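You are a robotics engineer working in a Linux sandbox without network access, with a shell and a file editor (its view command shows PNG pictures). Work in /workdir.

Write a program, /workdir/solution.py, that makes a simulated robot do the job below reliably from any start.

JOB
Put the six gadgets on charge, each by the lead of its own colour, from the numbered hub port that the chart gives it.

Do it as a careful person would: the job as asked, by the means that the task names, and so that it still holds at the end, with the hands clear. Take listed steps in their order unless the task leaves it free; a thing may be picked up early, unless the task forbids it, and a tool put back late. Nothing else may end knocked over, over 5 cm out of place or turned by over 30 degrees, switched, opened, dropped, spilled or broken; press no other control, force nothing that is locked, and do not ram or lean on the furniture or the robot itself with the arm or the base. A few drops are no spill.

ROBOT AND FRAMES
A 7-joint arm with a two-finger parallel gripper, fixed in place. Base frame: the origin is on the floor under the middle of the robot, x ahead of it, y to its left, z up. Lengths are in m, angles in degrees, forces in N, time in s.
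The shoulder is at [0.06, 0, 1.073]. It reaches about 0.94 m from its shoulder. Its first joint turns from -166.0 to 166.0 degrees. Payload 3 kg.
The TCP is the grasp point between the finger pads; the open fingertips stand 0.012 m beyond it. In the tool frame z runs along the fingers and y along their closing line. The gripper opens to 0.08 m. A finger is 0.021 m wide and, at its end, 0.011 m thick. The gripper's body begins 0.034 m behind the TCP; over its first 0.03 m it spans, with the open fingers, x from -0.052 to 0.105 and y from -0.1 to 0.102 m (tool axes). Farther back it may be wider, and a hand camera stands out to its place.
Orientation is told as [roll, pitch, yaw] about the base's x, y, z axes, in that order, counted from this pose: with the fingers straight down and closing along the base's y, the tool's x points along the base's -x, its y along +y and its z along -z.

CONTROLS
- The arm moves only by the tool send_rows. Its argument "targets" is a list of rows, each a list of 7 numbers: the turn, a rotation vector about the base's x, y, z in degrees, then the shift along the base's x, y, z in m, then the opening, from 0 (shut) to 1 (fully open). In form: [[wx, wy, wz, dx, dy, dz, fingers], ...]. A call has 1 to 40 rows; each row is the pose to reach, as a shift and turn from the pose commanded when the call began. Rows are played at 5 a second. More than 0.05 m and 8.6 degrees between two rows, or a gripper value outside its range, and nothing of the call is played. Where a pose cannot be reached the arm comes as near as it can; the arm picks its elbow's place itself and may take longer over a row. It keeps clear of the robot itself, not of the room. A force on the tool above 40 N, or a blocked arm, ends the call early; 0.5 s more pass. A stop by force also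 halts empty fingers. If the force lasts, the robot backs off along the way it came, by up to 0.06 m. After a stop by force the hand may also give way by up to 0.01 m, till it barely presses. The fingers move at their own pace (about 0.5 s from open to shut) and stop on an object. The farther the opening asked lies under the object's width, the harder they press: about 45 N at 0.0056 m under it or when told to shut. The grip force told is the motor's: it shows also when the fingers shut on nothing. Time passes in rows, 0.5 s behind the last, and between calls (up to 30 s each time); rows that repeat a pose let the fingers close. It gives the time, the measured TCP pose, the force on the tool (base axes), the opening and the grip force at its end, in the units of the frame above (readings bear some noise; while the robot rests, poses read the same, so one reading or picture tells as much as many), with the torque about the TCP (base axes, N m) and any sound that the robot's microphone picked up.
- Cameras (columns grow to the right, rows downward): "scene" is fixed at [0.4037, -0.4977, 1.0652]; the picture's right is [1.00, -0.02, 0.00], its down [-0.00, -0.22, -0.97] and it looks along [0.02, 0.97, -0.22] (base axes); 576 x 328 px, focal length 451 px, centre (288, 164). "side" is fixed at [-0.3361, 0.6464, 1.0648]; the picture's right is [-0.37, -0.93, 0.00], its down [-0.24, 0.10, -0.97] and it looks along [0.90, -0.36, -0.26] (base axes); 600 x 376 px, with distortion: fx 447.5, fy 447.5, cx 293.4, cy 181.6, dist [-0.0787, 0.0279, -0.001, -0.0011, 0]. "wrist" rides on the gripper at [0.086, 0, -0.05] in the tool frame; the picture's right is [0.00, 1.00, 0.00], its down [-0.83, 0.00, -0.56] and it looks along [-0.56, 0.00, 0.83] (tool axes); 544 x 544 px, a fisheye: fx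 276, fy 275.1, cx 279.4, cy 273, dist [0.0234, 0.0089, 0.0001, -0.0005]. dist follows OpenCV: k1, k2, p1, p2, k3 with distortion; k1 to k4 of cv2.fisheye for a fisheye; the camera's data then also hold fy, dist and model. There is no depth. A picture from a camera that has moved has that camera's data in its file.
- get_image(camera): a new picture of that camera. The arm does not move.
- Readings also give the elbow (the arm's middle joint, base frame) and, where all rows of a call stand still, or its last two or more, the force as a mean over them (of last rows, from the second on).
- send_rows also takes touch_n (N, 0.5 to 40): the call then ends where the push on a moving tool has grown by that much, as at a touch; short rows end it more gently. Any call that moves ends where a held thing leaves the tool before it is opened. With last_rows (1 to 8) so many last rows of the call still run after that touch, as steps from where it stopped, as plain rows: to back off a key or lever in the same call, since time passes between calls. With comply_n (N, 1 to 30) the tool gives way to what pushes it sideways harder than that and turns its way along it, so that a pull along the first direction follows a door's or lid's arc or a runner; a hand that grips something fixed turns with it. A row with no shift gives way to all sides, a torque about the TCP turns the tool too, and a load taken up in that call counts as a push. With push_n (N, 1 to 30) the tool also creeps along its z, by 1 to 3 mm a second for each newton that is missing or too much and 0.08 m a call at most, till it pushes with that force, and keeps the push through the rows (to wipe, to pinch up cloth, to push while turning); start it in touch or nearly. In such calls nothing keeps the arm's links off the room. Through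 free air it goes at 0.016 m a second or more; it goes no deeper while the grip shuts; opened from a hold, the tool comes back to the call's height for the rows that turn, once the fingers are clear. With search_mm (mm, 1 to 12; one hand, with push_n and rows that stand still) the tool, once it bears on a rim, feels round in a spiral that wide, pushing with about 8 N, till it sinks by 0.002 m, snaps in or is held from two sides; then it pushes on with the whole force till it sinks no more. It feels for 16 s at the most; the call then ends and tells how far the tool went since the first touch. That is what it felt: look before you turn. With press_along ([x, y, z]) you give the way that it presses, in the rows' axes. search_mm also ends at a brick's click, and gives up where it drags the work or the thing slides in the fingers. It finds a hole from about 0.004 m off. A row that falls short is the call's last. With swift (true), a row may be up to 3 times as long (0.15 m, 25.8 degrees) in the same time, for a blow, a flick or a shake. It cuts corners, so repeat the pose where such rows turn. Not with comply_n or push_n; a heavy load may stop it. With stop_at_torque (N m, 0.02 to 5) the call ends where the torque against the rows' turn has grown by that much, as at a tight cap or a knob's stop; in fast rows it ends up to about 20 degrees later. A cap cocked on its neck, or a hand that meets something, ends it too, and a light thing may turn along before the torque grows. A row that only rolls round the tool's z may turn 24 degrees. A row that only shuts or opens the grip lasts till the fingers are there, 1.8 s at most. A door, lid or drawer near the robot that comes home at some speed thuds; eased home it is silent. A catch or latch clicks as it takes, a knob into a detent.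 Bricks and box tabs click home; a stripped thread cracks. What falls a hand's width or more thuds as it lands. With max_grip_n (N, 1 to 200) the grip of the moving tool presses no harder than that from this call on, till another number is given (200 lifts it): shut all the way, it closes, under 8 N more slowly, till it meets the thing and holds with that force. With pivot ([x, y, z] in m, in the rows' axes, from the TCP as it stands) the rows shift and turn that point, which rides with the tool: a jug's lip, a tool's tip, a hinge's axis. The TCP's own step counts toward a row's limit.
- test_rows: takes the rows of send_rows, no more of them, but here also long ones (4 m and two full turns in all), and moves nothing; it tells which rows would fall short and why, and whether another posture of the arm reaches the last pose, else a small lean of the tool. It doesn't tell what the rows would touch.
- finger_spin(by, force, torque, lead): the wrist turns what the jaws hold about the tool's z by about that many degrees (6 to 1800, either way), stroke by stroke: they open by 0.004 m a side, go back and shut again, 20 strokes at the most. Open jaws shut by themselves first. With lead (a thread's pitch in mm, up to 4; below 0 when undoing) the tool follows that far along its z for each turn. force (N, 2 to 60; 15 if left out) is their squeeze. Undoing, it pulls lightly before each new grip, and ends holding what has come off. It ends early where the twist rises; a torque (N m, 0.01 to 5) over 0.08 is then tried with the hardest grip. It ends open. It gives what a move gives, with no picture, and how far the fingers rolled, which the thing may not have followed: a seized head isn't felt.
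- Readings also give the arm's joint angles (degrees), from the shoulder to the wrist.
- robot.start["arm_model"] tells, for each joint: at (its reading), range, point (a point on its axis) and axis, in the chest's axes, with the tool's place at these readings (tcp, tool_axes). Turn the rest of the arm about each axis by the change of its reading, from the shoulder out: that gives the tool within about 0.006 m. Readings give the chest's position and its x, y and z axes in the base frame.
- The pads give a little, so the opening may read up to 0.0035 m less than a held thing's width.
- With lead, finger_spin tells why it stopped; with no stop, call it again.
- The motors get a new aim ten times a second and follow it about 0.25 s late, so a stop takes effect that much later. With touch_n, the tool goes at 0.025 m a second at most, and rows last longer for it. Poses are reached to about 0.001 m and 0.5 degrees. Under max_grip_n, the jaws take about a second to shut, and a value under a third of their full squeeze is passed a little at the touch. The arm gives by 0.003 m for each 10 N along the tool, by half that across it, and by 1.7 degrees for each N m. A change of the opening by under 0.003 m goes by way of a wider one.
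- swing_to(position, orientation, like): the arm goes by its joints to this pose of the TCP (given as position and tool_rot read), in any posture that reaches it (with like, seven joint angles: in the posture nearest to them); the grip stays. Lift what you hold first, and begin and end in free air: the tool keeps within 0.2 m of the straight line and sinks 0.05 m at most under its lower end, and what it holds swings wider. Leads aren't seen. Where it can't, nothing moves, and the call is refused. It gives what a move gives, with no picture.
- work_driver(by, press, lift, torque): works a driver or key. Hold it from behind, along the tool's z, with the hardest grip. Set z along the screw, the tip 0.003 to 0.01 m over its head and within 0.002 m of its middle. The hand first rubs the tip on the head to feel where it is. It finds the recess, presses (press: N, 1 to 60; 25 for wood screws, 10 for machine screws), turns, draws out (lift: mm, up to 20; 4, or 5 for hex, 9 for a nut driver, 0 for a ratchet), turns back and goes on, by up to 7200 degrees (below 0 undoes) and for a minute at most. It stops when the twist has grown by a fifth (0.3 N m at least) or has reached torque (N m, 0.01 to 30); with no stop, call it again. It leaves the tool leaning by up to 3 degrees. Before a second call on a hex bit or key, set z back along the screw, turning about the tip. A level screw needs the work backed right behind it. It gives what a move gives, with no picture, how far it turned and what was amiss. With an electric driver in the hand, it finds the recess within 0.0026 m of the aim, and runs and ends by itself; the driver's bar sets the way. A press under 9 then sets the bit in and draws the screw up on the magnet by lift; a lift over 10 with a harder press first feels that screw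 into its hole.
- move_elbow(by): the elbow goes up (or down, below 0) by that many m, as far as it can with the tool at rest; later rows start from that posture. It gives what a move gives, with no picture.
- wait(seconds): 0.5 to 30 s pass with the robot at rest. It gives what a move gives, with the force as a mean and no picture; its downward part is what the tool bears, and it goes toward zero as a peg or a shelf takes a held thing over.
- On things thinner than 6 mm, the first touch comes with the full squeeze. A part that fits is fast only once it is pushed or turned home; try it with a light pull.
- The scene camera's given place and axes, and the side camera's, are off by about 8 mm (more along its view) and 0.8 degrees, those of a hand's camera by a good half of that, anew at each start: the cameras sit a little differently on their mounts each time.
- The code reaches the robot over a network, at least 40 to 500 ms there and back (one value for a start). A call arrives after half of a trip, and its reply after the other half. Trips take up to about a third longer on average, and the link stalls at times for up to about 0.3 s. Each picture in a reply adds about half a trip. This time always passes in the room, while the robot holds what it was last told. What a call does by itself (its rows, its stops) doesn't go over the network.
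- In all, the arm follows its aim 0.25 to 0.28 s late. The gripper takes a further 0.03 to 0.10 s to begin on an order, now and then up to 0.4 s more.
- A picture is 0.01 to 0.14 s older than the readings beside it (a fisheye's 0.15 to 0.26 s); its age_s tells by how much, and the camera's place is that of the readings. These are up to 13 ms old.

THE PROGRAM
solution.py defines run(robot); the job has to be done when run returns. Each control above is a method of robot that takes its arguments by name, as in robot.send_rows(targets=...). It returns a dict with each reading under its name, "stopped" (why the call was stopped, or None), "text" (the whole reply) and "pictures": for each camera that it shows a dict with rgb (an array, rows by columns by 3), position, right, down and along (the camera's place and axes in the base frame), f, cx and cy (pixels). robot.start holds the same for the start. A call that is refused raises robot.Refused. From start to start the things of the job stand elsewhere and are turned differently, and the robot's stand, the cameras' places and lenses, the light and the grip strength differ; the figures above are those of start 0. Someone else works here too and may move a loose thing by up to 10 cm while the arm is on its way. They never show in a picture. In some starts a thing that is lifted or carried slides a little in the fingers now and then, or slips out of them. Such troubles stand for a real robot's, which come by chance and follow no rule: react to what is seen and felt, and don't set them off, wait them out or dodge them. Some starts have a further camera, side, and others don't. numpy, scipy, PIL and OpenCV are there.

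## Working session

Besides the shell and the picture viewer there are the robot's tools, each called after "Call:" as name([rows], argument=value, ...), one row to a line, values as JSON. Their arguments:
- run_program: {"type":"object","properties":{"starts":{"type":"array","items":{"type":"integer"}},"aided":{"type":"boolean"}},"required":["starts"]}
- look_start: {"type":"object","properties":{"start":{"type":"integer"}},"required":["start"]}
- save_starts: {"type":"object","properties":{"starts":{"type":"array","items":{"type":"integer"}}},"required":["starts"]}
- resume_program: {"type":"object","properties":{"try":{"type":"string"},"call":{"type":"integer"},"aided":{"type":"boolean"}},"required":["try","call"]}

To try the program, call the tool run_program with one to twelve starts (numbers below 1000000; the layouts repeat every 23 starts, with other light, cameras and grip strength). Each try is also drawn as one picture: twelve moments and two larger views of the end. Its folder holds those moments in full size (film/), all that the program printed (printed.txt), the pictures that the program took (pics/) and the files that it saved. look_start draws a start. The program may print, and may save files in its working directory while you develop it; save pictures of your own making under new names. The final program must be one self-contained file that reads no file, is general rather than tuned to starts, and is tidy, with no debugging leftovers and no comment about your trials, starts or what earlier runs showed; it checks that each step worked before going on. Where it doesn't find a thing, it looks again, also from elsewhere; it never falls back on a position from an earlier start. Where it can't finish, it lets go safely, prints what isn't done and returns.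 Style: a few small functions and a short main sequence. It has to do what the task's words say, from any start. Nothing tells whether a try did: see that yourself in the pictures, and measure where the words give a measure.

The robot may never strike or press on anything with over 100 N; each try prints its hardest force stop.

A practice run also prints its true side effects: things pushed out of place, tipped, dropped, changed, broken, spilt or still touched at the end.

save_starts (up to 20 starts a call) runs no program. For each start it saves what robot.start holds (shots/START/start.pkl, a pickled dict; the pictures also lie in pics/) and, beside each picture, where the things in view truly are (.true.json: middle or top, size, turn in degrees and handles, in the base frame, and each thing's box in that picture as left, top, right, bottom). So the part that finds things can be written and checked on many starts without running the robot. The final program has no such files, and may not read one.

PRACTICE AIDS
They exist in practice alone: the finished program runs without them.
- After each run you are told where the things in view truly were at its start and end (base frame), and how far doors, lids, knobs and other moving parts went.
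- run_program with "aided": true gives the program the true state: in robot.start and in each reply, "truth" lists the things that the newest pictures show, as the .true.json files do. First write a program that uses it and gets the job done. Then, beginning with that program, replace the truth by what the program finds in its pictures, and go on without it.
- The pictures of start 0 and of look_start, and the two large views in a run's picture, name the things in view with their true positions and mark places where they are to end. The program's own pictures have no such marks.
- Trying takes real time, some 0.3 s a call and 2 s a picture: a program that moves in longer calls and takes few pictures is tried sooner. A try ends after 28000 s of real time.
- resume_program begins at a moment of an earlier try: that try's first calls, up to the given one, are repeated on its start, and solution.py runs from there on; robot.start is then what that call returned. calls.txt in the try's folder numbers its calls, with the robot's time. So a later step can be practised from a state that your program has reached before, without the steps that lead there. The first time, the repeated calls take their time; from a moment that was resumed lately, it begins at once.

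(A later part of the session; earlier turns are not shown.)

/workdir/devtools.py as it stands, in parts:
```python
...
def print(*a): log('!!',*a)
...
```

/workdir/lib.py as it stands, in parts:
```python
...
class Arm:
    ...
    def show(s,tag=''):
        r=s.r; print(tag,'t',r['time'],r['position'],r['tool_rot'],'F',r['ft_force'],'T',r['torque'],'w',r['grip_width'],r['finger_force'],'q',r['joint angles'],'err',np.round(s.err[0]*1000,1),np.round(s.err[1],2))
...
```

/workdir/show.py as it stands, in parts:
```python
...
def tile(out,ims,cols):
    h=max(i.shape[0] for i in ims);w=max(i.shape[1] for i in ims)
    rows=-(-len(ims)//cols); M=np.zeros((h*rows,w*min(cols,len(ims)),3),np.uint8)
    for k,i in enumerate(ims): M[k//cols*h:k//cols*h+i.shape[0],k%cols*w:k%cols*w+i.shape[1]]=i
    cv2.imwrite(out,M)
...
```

View /workdir/runs/039_start476/film.png

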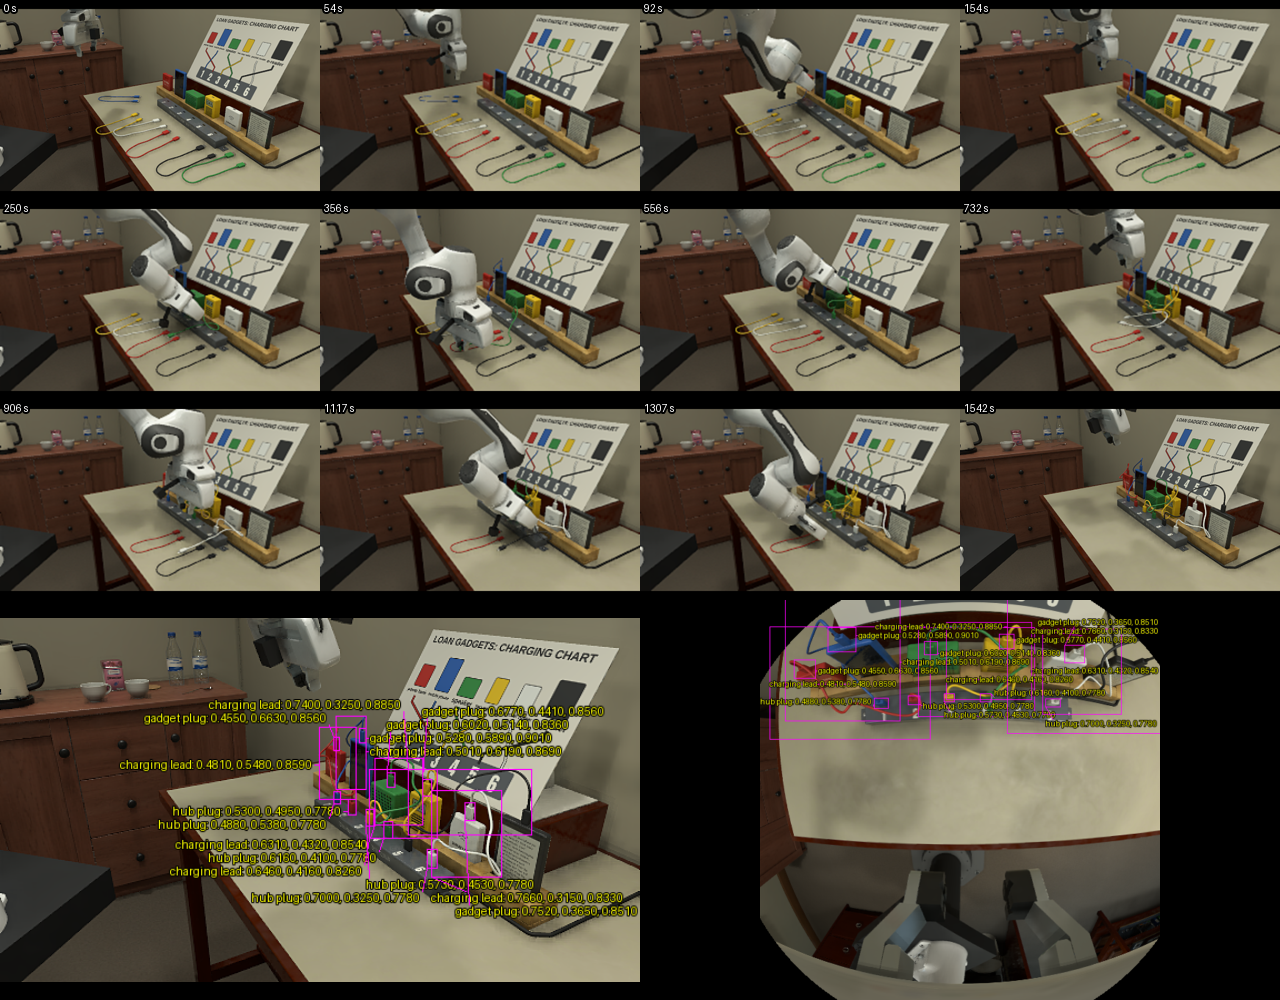

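```bash
cd /workdir && cp solution.py solution_039.py && ls runs/039_start476 runs/039_start476/film && ls runs/039_start476/pics | tail -8 && for s in $(seq 473 484); do echo $s $(cat runs/039_start$s/printed.txt | tr '\n' '|'); done; cat show.py
```

```text
runs/039_start476:
calls.txt
film
film.png
pics
printed.txt
solution.py

runs/039_start476/film:
00_0s.png
01_54s.png
02_92s.png
03_154s.png
04_250s.png
05_356s.png
06_556s.png
07_732s.png
08_906s.png
09_1117s.png
10_1307s.png
11_1542s.png
777_wrist.json
777_wrist.png
782_wrist.json
782_wrist.png
784_wrist.json
784_wrist.png
786_wrist.json
786_wrist.png
473 All six gadgets are plugged in.|
474 All six gadgets are plugged in.|
475 All six gadgets are plugged in.|
476 All six gadgets are plugged in.|
477 All six gadgets are plugged in.|
478 All six gadgets are plugged in.|
479 All six gadgets are plugged in.|
480 green lead: the fingers shut on nothing|All six gadgets are plugged in.|
481 white lead: the fingers find no room beside the plug|All six gadgets are plugged in.|
482 white lead: the fingers find no room beside the plug|All six gadgets are plugged in.|
483 All six gadgets are plugged in.|
484 All six gadgets are plugged in.|
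import sys,cv2,pickle,numpy as np,glob
def ld(f):
    return pickle.load(open(f,'rb'))
def show(out,files,scale=1,cols=2,crop=None):
    ims=[]
    for f in files:
        a=ld(f)['rgb'][...,::-1] if f.endswith('.pkl') else cv2.imread(f)
        if crop: a=a[crop[1]:crop[3],crop[0]:crop[2]]
        a=cv2.resize(a,None,fx=scale,fy=scale,interpolation=cv2.INTER_CUBIC)
        cv2.putText(a,f.split('/')[-1][:-4],(5,20),0,0.6,(0,255,255),2); ims.append(a)
    tile(out,ims,cols)
def tile(out,ims,cols):
    h=max(i.shape[0] for i in ims);w=max(i.shape[1] for i in ims)
    rows=-(-len(ims)//cols); M=np.zeros((h*rows,w*min(cols,len(ims)),3),np.uint8)
    for k,i in enumerate(ims): M[k//cols*h:k//cols*h+i.shape[0],k%cols*w:k%cols*w+i.shape[1]]=i
    cv2.imwrite(out,M)
if __name__=='__main__':
    a=sys.argv[1:]
    crop=None
    if a[3].startswith('crop='): crop=[int(x) for x in a.pop(3)[5:].split(',')]
    show(a[0],a[3:],float(a[1]),int(a[2]),crop)
```

```bash
cd /workdir && sed -n 1095,1199p solution.py; python3 - <<'E'
import glob,cv2,show
for s in (476,):
    f=sorted(glob.glob(f'runs/039_start{s}/pics/*wrist.png'),key=lambda p:int(p.split('/')[-1].split('_')[0]))[-6:]
    print(f); show.show('v_end.png',f,1,3)
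    print(cv2.imread(sorted(glob.glob(f'runs/039_start{s}/film/*'))[-1]).shape)
E
```

```text
    """
    may_pull = lead.loose == [GADGET_END] and not lead.was_whole
    plug, table = (None, table) if may_pull and len(lead.taken) >= 6 else find_plug(arm, station, lead, table)
    if plug:
        lean = LEAN if lies_ready(arm, station, lead, plug, table) else 0
        leeway = 0.0035 + 0.0012 * crowding(plug.middle, lead.taken, 0.01)
        lead.taken.append(plug.middle)
        return take(arm, station, plug, lean, leeway) and lean and lies_flat(arm, lead.loose[0])
    if not may_pull:
        lead.tries += 3
        raise Trouble("no plug of it shows within reach")
    pull_out(arm, station, lead)
    if lead.pulls > 1:
        unhook(arm, station, lead.pulls % 3 - 1)
    return lies_flat(arm, HUB_END)


def attempt(arm, station, lead, table):
    """Plugs in the lead's next end, or else lays that plug better for the next attempt."""
    try:
        if fetch(arm, station, lead, table):
            end = lead.loose[0]
            (carry_free if lead.anchor() is None else carry_tied)(arm, station, lead.holes[end])
            snapped = plug_in(arm, station, lead.holes[end], end)
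            lead.seated(end)
            withdraw(arm, station)
            if not snapped:
                print(f"{lead.colour} lead: its {end.name} plug was not heard to snap home")
                inspect(arm, station, [lead])
            return
    except Trouble as trouble:
        print(f"{lead.colour} lead: {trouble}")
    if arm.holds():
        restage(arm, station, lead, table)
    else:
        withdraw(arm, station)


def let_go(arm, station):
    """After a mishap, lowers what the hand holds to the open table and takes the hand away."""
    with contextlib.suppress(Trouble):
        if arm.holds():
            u, _, height = station.local(arm.place)
            arm.line(station.at(u, -0.13, height + 0.01))
            arm.line(arm.place - height * UP, step=0.005, touch_n=3)
    with contextlib.suppress(Trouble):
        withdraw(arm, station)


def inspect(arm, station, leads):
    """Looks at every hole from several places; one that shows empty very clearly, or twice, has lost its plug."""
    for end, size, limit, tool, places in [
            (HUB_END, PORT_SIZE, 0.75, leaning(station.away, 0, -1), [(u, -0.11, 0.25) for u in (0.12, 0, -0.12)]),
            (GADGET_END, SOCKET_SIZE, 0.63, leaning(station.away, 40), [(u, -0.06, 0.29) for u in (-0.2, 0, 0.2)])]:
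        views = []
        for place in places:
            arm.travel(station.at(*place), tool)
            views.append(arm.look())
        for lead in leads:
            *_, second, best = sorted(slot_score(view, lead.holes[end], station.axes, (0.002, 0.002), size)[0].max()
                                      for view in views)
            if end not in lead.loose and (best > 0.86 or second > limit):
                print(f"{lead.colour} lead: its {end.name} plug has come out")
                lead.loose = [other for other in lead.holes if other in lead.loose + [end]]


def next_lead(leads, table):
    """A lead that is half done, else the one that lies freest; those that resist have to wait."""
    burdens = table.burdens()
    return min(leads, key=lambda lead: burdens[lead.colour] + 5 * np.linalg.norm(np.subtract(*lead.holes.values())[:2])
               + 9 * len(lead.loose) + 12 * (lead.tries // 9) + 4 * (lead.tries > 3 and not lead.taken))


def connect_all(arm, station, leads):
    """Works through the leads, and inspects the holes at the end and whenever a plug is heard to pop."""
    def left():
        return [lead for lead in leads if lead.loose and lead.tries < MOST_TRIES]

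    for _ in range(4 * MOST_TRIES):
        try:
            if arm.heard.pop("pop", 0) or not left():
                inspect(arm, station, leads)
            if not left():
                return
            table = overview(arm, station)
            lead = next_lead(left(), table)
            lead.tries += 1
            attempt(arm, station, lead, table)
        except (Trouble, ValueError) as trouble:
            print(f"Trouble: {trouble}")
            let_go(arm, station)


def run(robot):
    arm = Arm(robot)
    try:
        station = Station(arm)
    except Trouble as trouble:
        return print(f"Not done: no lead is plugged in, for {trouble}")
    leads = [Lead(colour, station) for colour in PAINT]
    connect_all(arm, station, leads)
    with contextlib.suppress(Trouble):
        arm.travel(station.at(0, -0.15, 0.32), leaning(station.away, 20))
    missing = [f"the {lead.colour} lead's {end.name} plug" for lead in leads for end in lead.loose]
    print("Not done: not plugged in are " + ", ".join(missing) if missing else "All six gadgets are plugged in.")
['runs/039_start476/pics/773_wrist.png', 'runs/039_start476/pics/775_wrist.png', 'runs/039_start476/pics/777_wrist.png', 'runs/039_start476/pics/782_wrist.png', 'runs/039_start476/pics/784_wrist.png', 'runs/039_start476/pics/786_wrist.png']
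(400, 640, 3)
```

View /workdir/v_end.png

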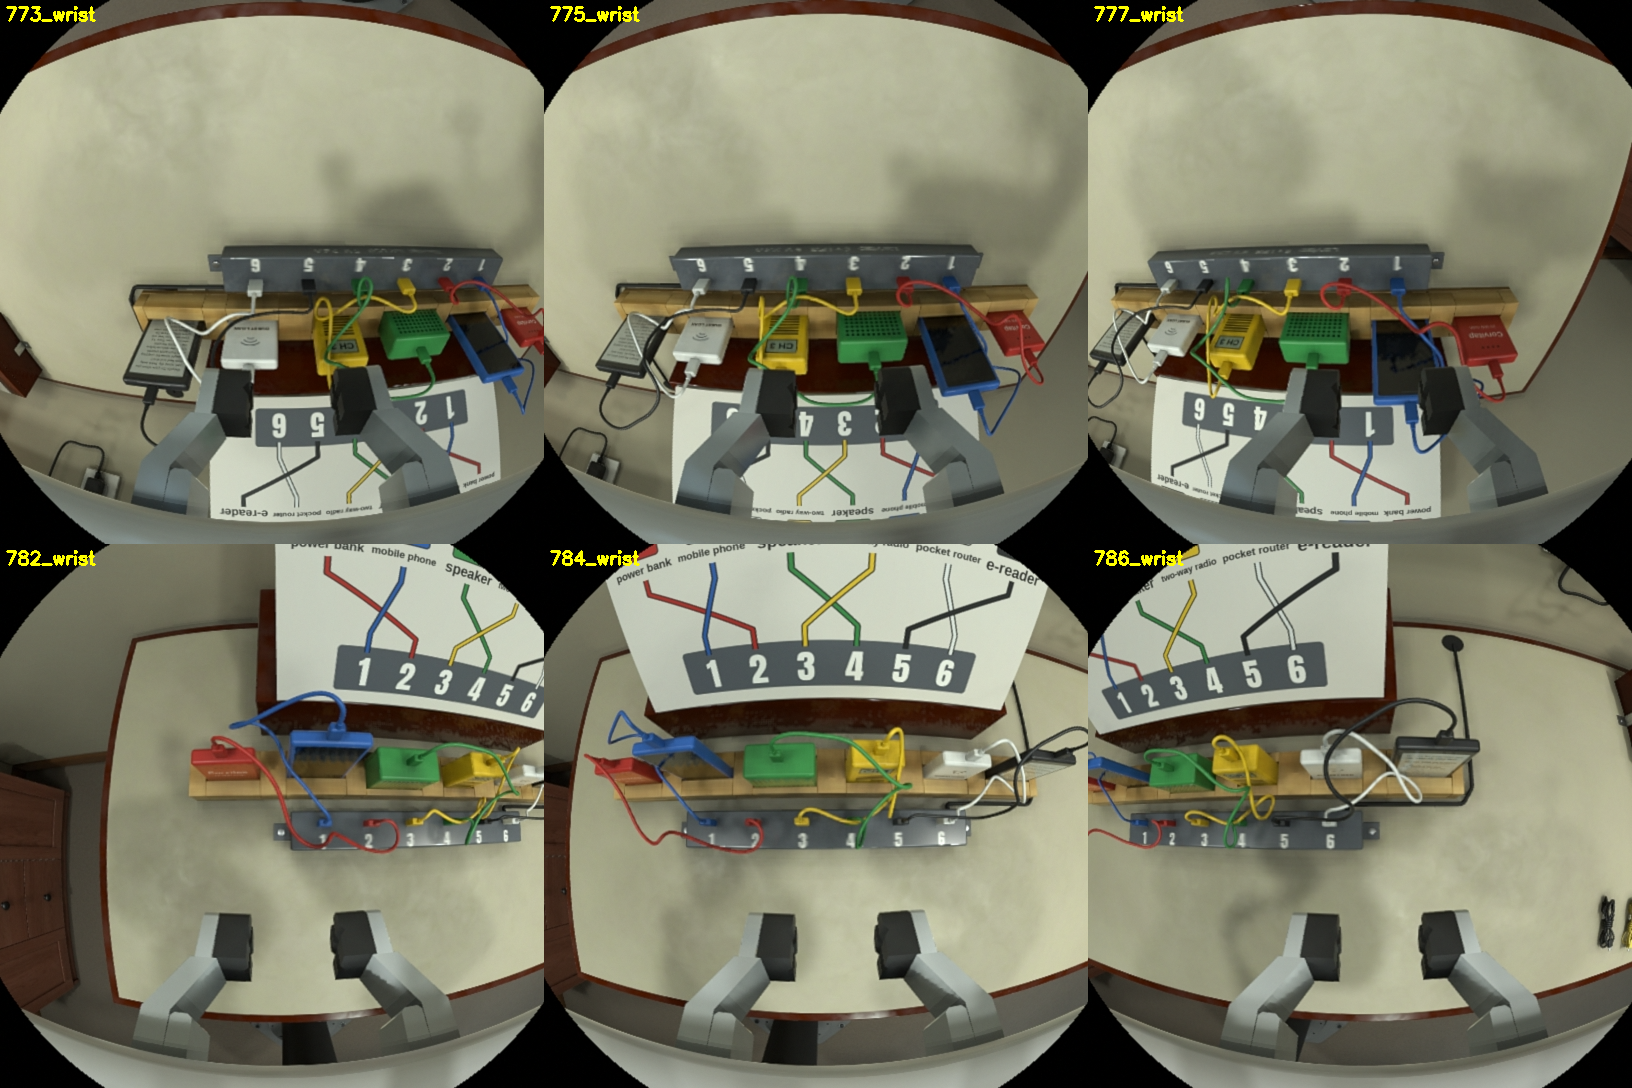

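```bash
cd /workdir && python3 - <<'E'
import glob,cv2,show
ims=[]
for s in range(473,485):
    f=sorted(glob.glob(f'runs/039_start{s}/pics/*wrist.png'),key=lambda p:int(p.split('/')[-1].split('_')[0]))[-6]
    a=cv2.imread(f)[::-1,::-1][20:320].copy()
    a=cv2.resize(a,None,fx=1.1,fy=1.1,interpolation=cv2.INTER_CUBIC)
    cv2.putText(a,str(s),(5,20),0,0.7,(0,255,255),2); ims.append(a)
show.tile('v_end12.png',ims,3)
E
for s in $(seq 473 484); do echo $s snaps $(grep -c -i -E "snap|click" runs/039_start$s/calls.txt) thuds $(grep -c -i thud runs/039_start$s/calls.txt) pops $(grep -c -i "pop" runs/039_start$s/calls.txt); done; sed -n 30,40p runs/039_start476/calls.txt | cut -c1-250
```

```text
473 snaps 0 thuds 0 pops 0
474 snaps 0 thuds 0 pops 0
475 snaps 0 thuds 0 pops 0
476 snaps 0 thuds 0 pops 0
477 snaps 0 thuds 0 pops 0
478 snaps 0 thuds 0 pops 0
479 snaps 0 thuds 0 pops 0
480 snaps 0 thuds 0 pops 0
481 snaps 0 thuds 0 pops 0
482 snaps 0 thuds 0 pops 0
483 snaps 0 thuds 0 pops 0
484 snaps 0 thuds 0 pops 0
30 54.2 s get_image
31 56.1 s swing_to
32 56.7 s get_image
33 60.0 s swing_to
34 62.0 s swing_to
35 63.5 s send_rows
36 65.3 s send_rows
37 68.6 s send_rows
38 71.0 s send_rows
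39 72.9 s send_rows
40 74.5 s send_rows
```

View /workdir/v_end12.png

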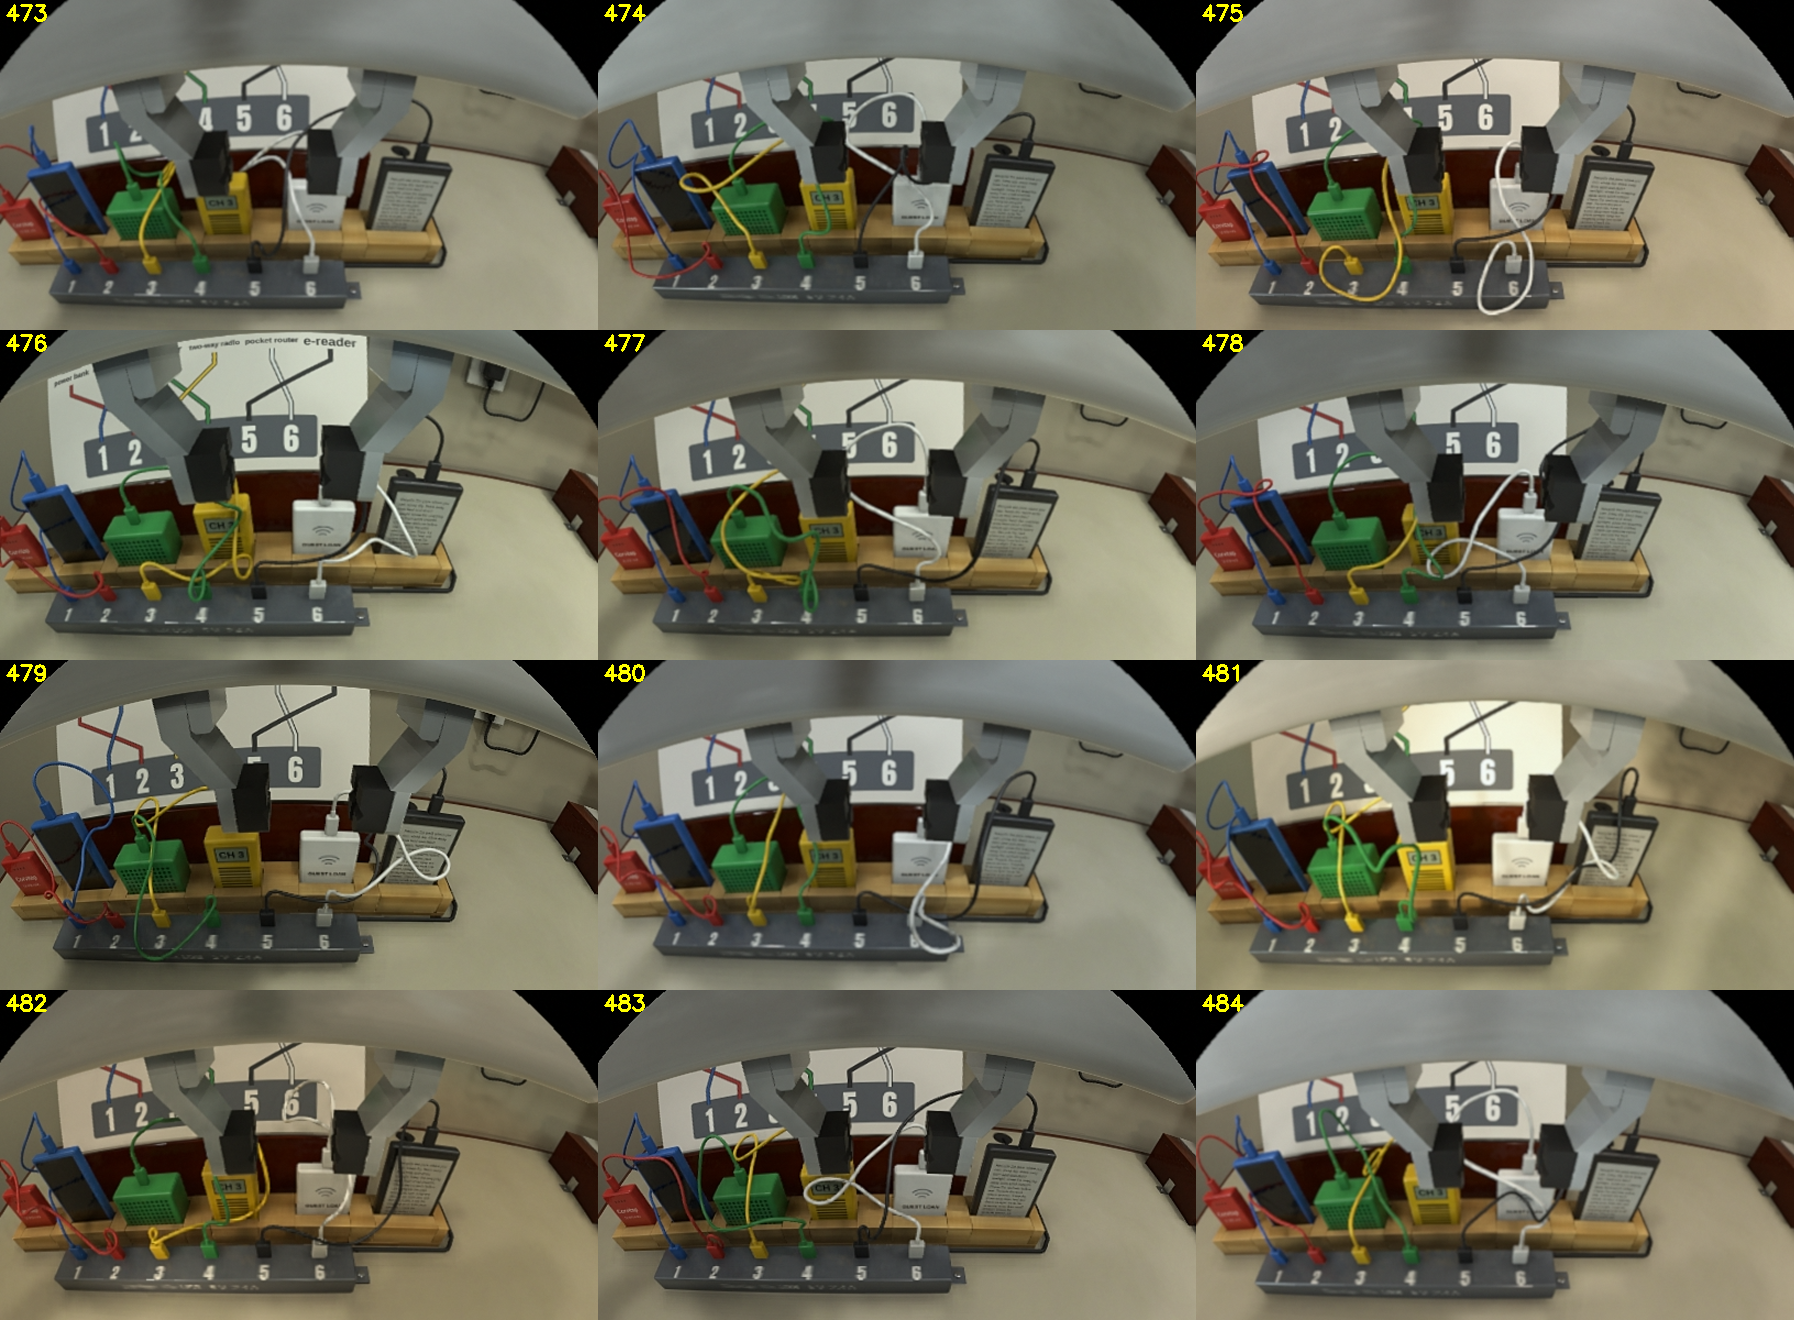

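```bash
cd /workdir && python3 - <<'E'
import glob,cv2,show
f=sorted(glob.glob('runs/039_start479/pics/*wrist.png'),key=lambda p:int(p.split('/')[-1].split('_')[0]))
ims=[cv2.resize(cv2.imread(f[-5])[::-1,::-1][40:320,200:544].copy(),None,fx=1.6,fy=1.6,interpolation=cv2.INTER_CUBIC),
     cv2.resize(cv2.imread(f[-1])[80:360,150:494].copy(),None,fx=1.6,fy=1.6,interpolation=cv2.INTER_CUBIC),
     cv2.imread(sorted(glob.glob('runs/039_start479/film/*'))[-1])]
show.tile('v_479.png',ims,3)
E
cmp solution.py runs/039_start484/solution.py && echo "solution.py is the file that was run"; grep -n "#" solution.py
```

```text
solution.py is the file that was run
26:# Points on the outline of the hand and the wrist, in tool axes.
37:# ---------------------------------------------------------------- geometry
93:# ---------------------------------------------------------------- pictures
157:# ---------------------------------------------------------------- hub, gadgets and chart
422:# ---------------------------------------------------------------- the arm
623:# ---------------------------------------------------------------- leads and plugs
742:# ---------------------------------------------------------------- finding a plug
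746:# For a plug that lies flat: its least width in a picture, its width in the fingers, how far its nose
747:# stands out from the TCP and how deep it goes in.
828:# ---------------------------------------------------------------- taking and laying a plug
971:# ---------------------------------------------------------------- plugging in
1089:# ---------------------------------------------------------------- the job
```

View /workdir/v_479.png

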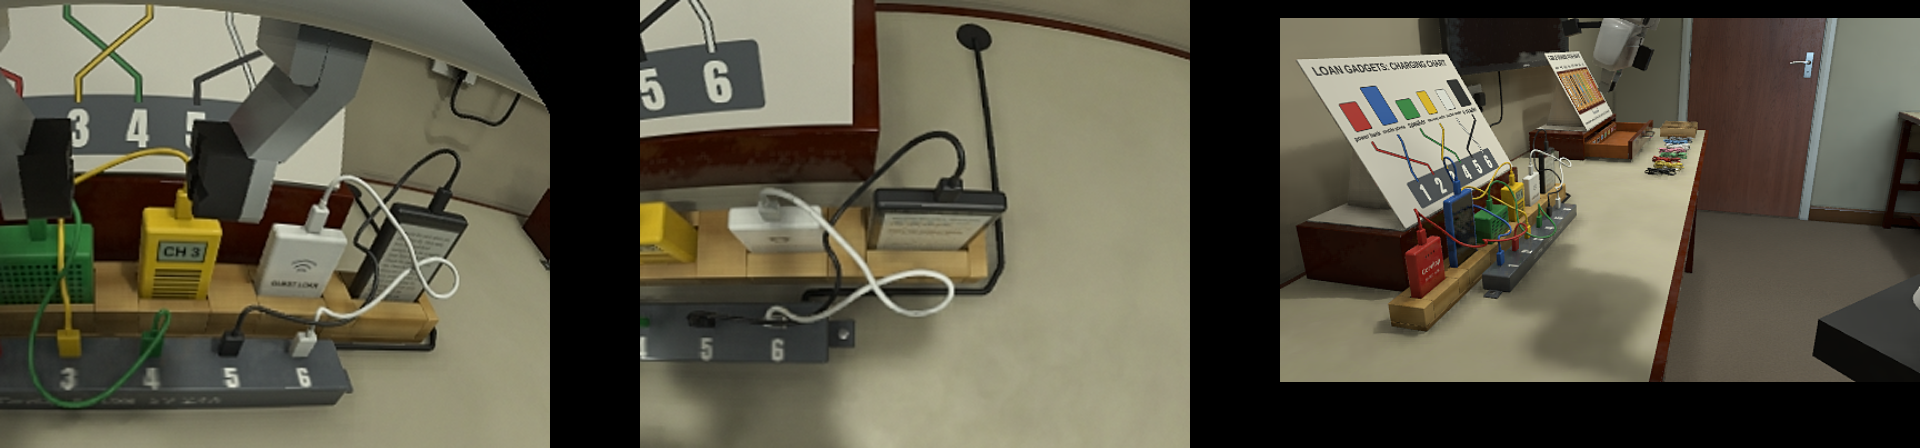

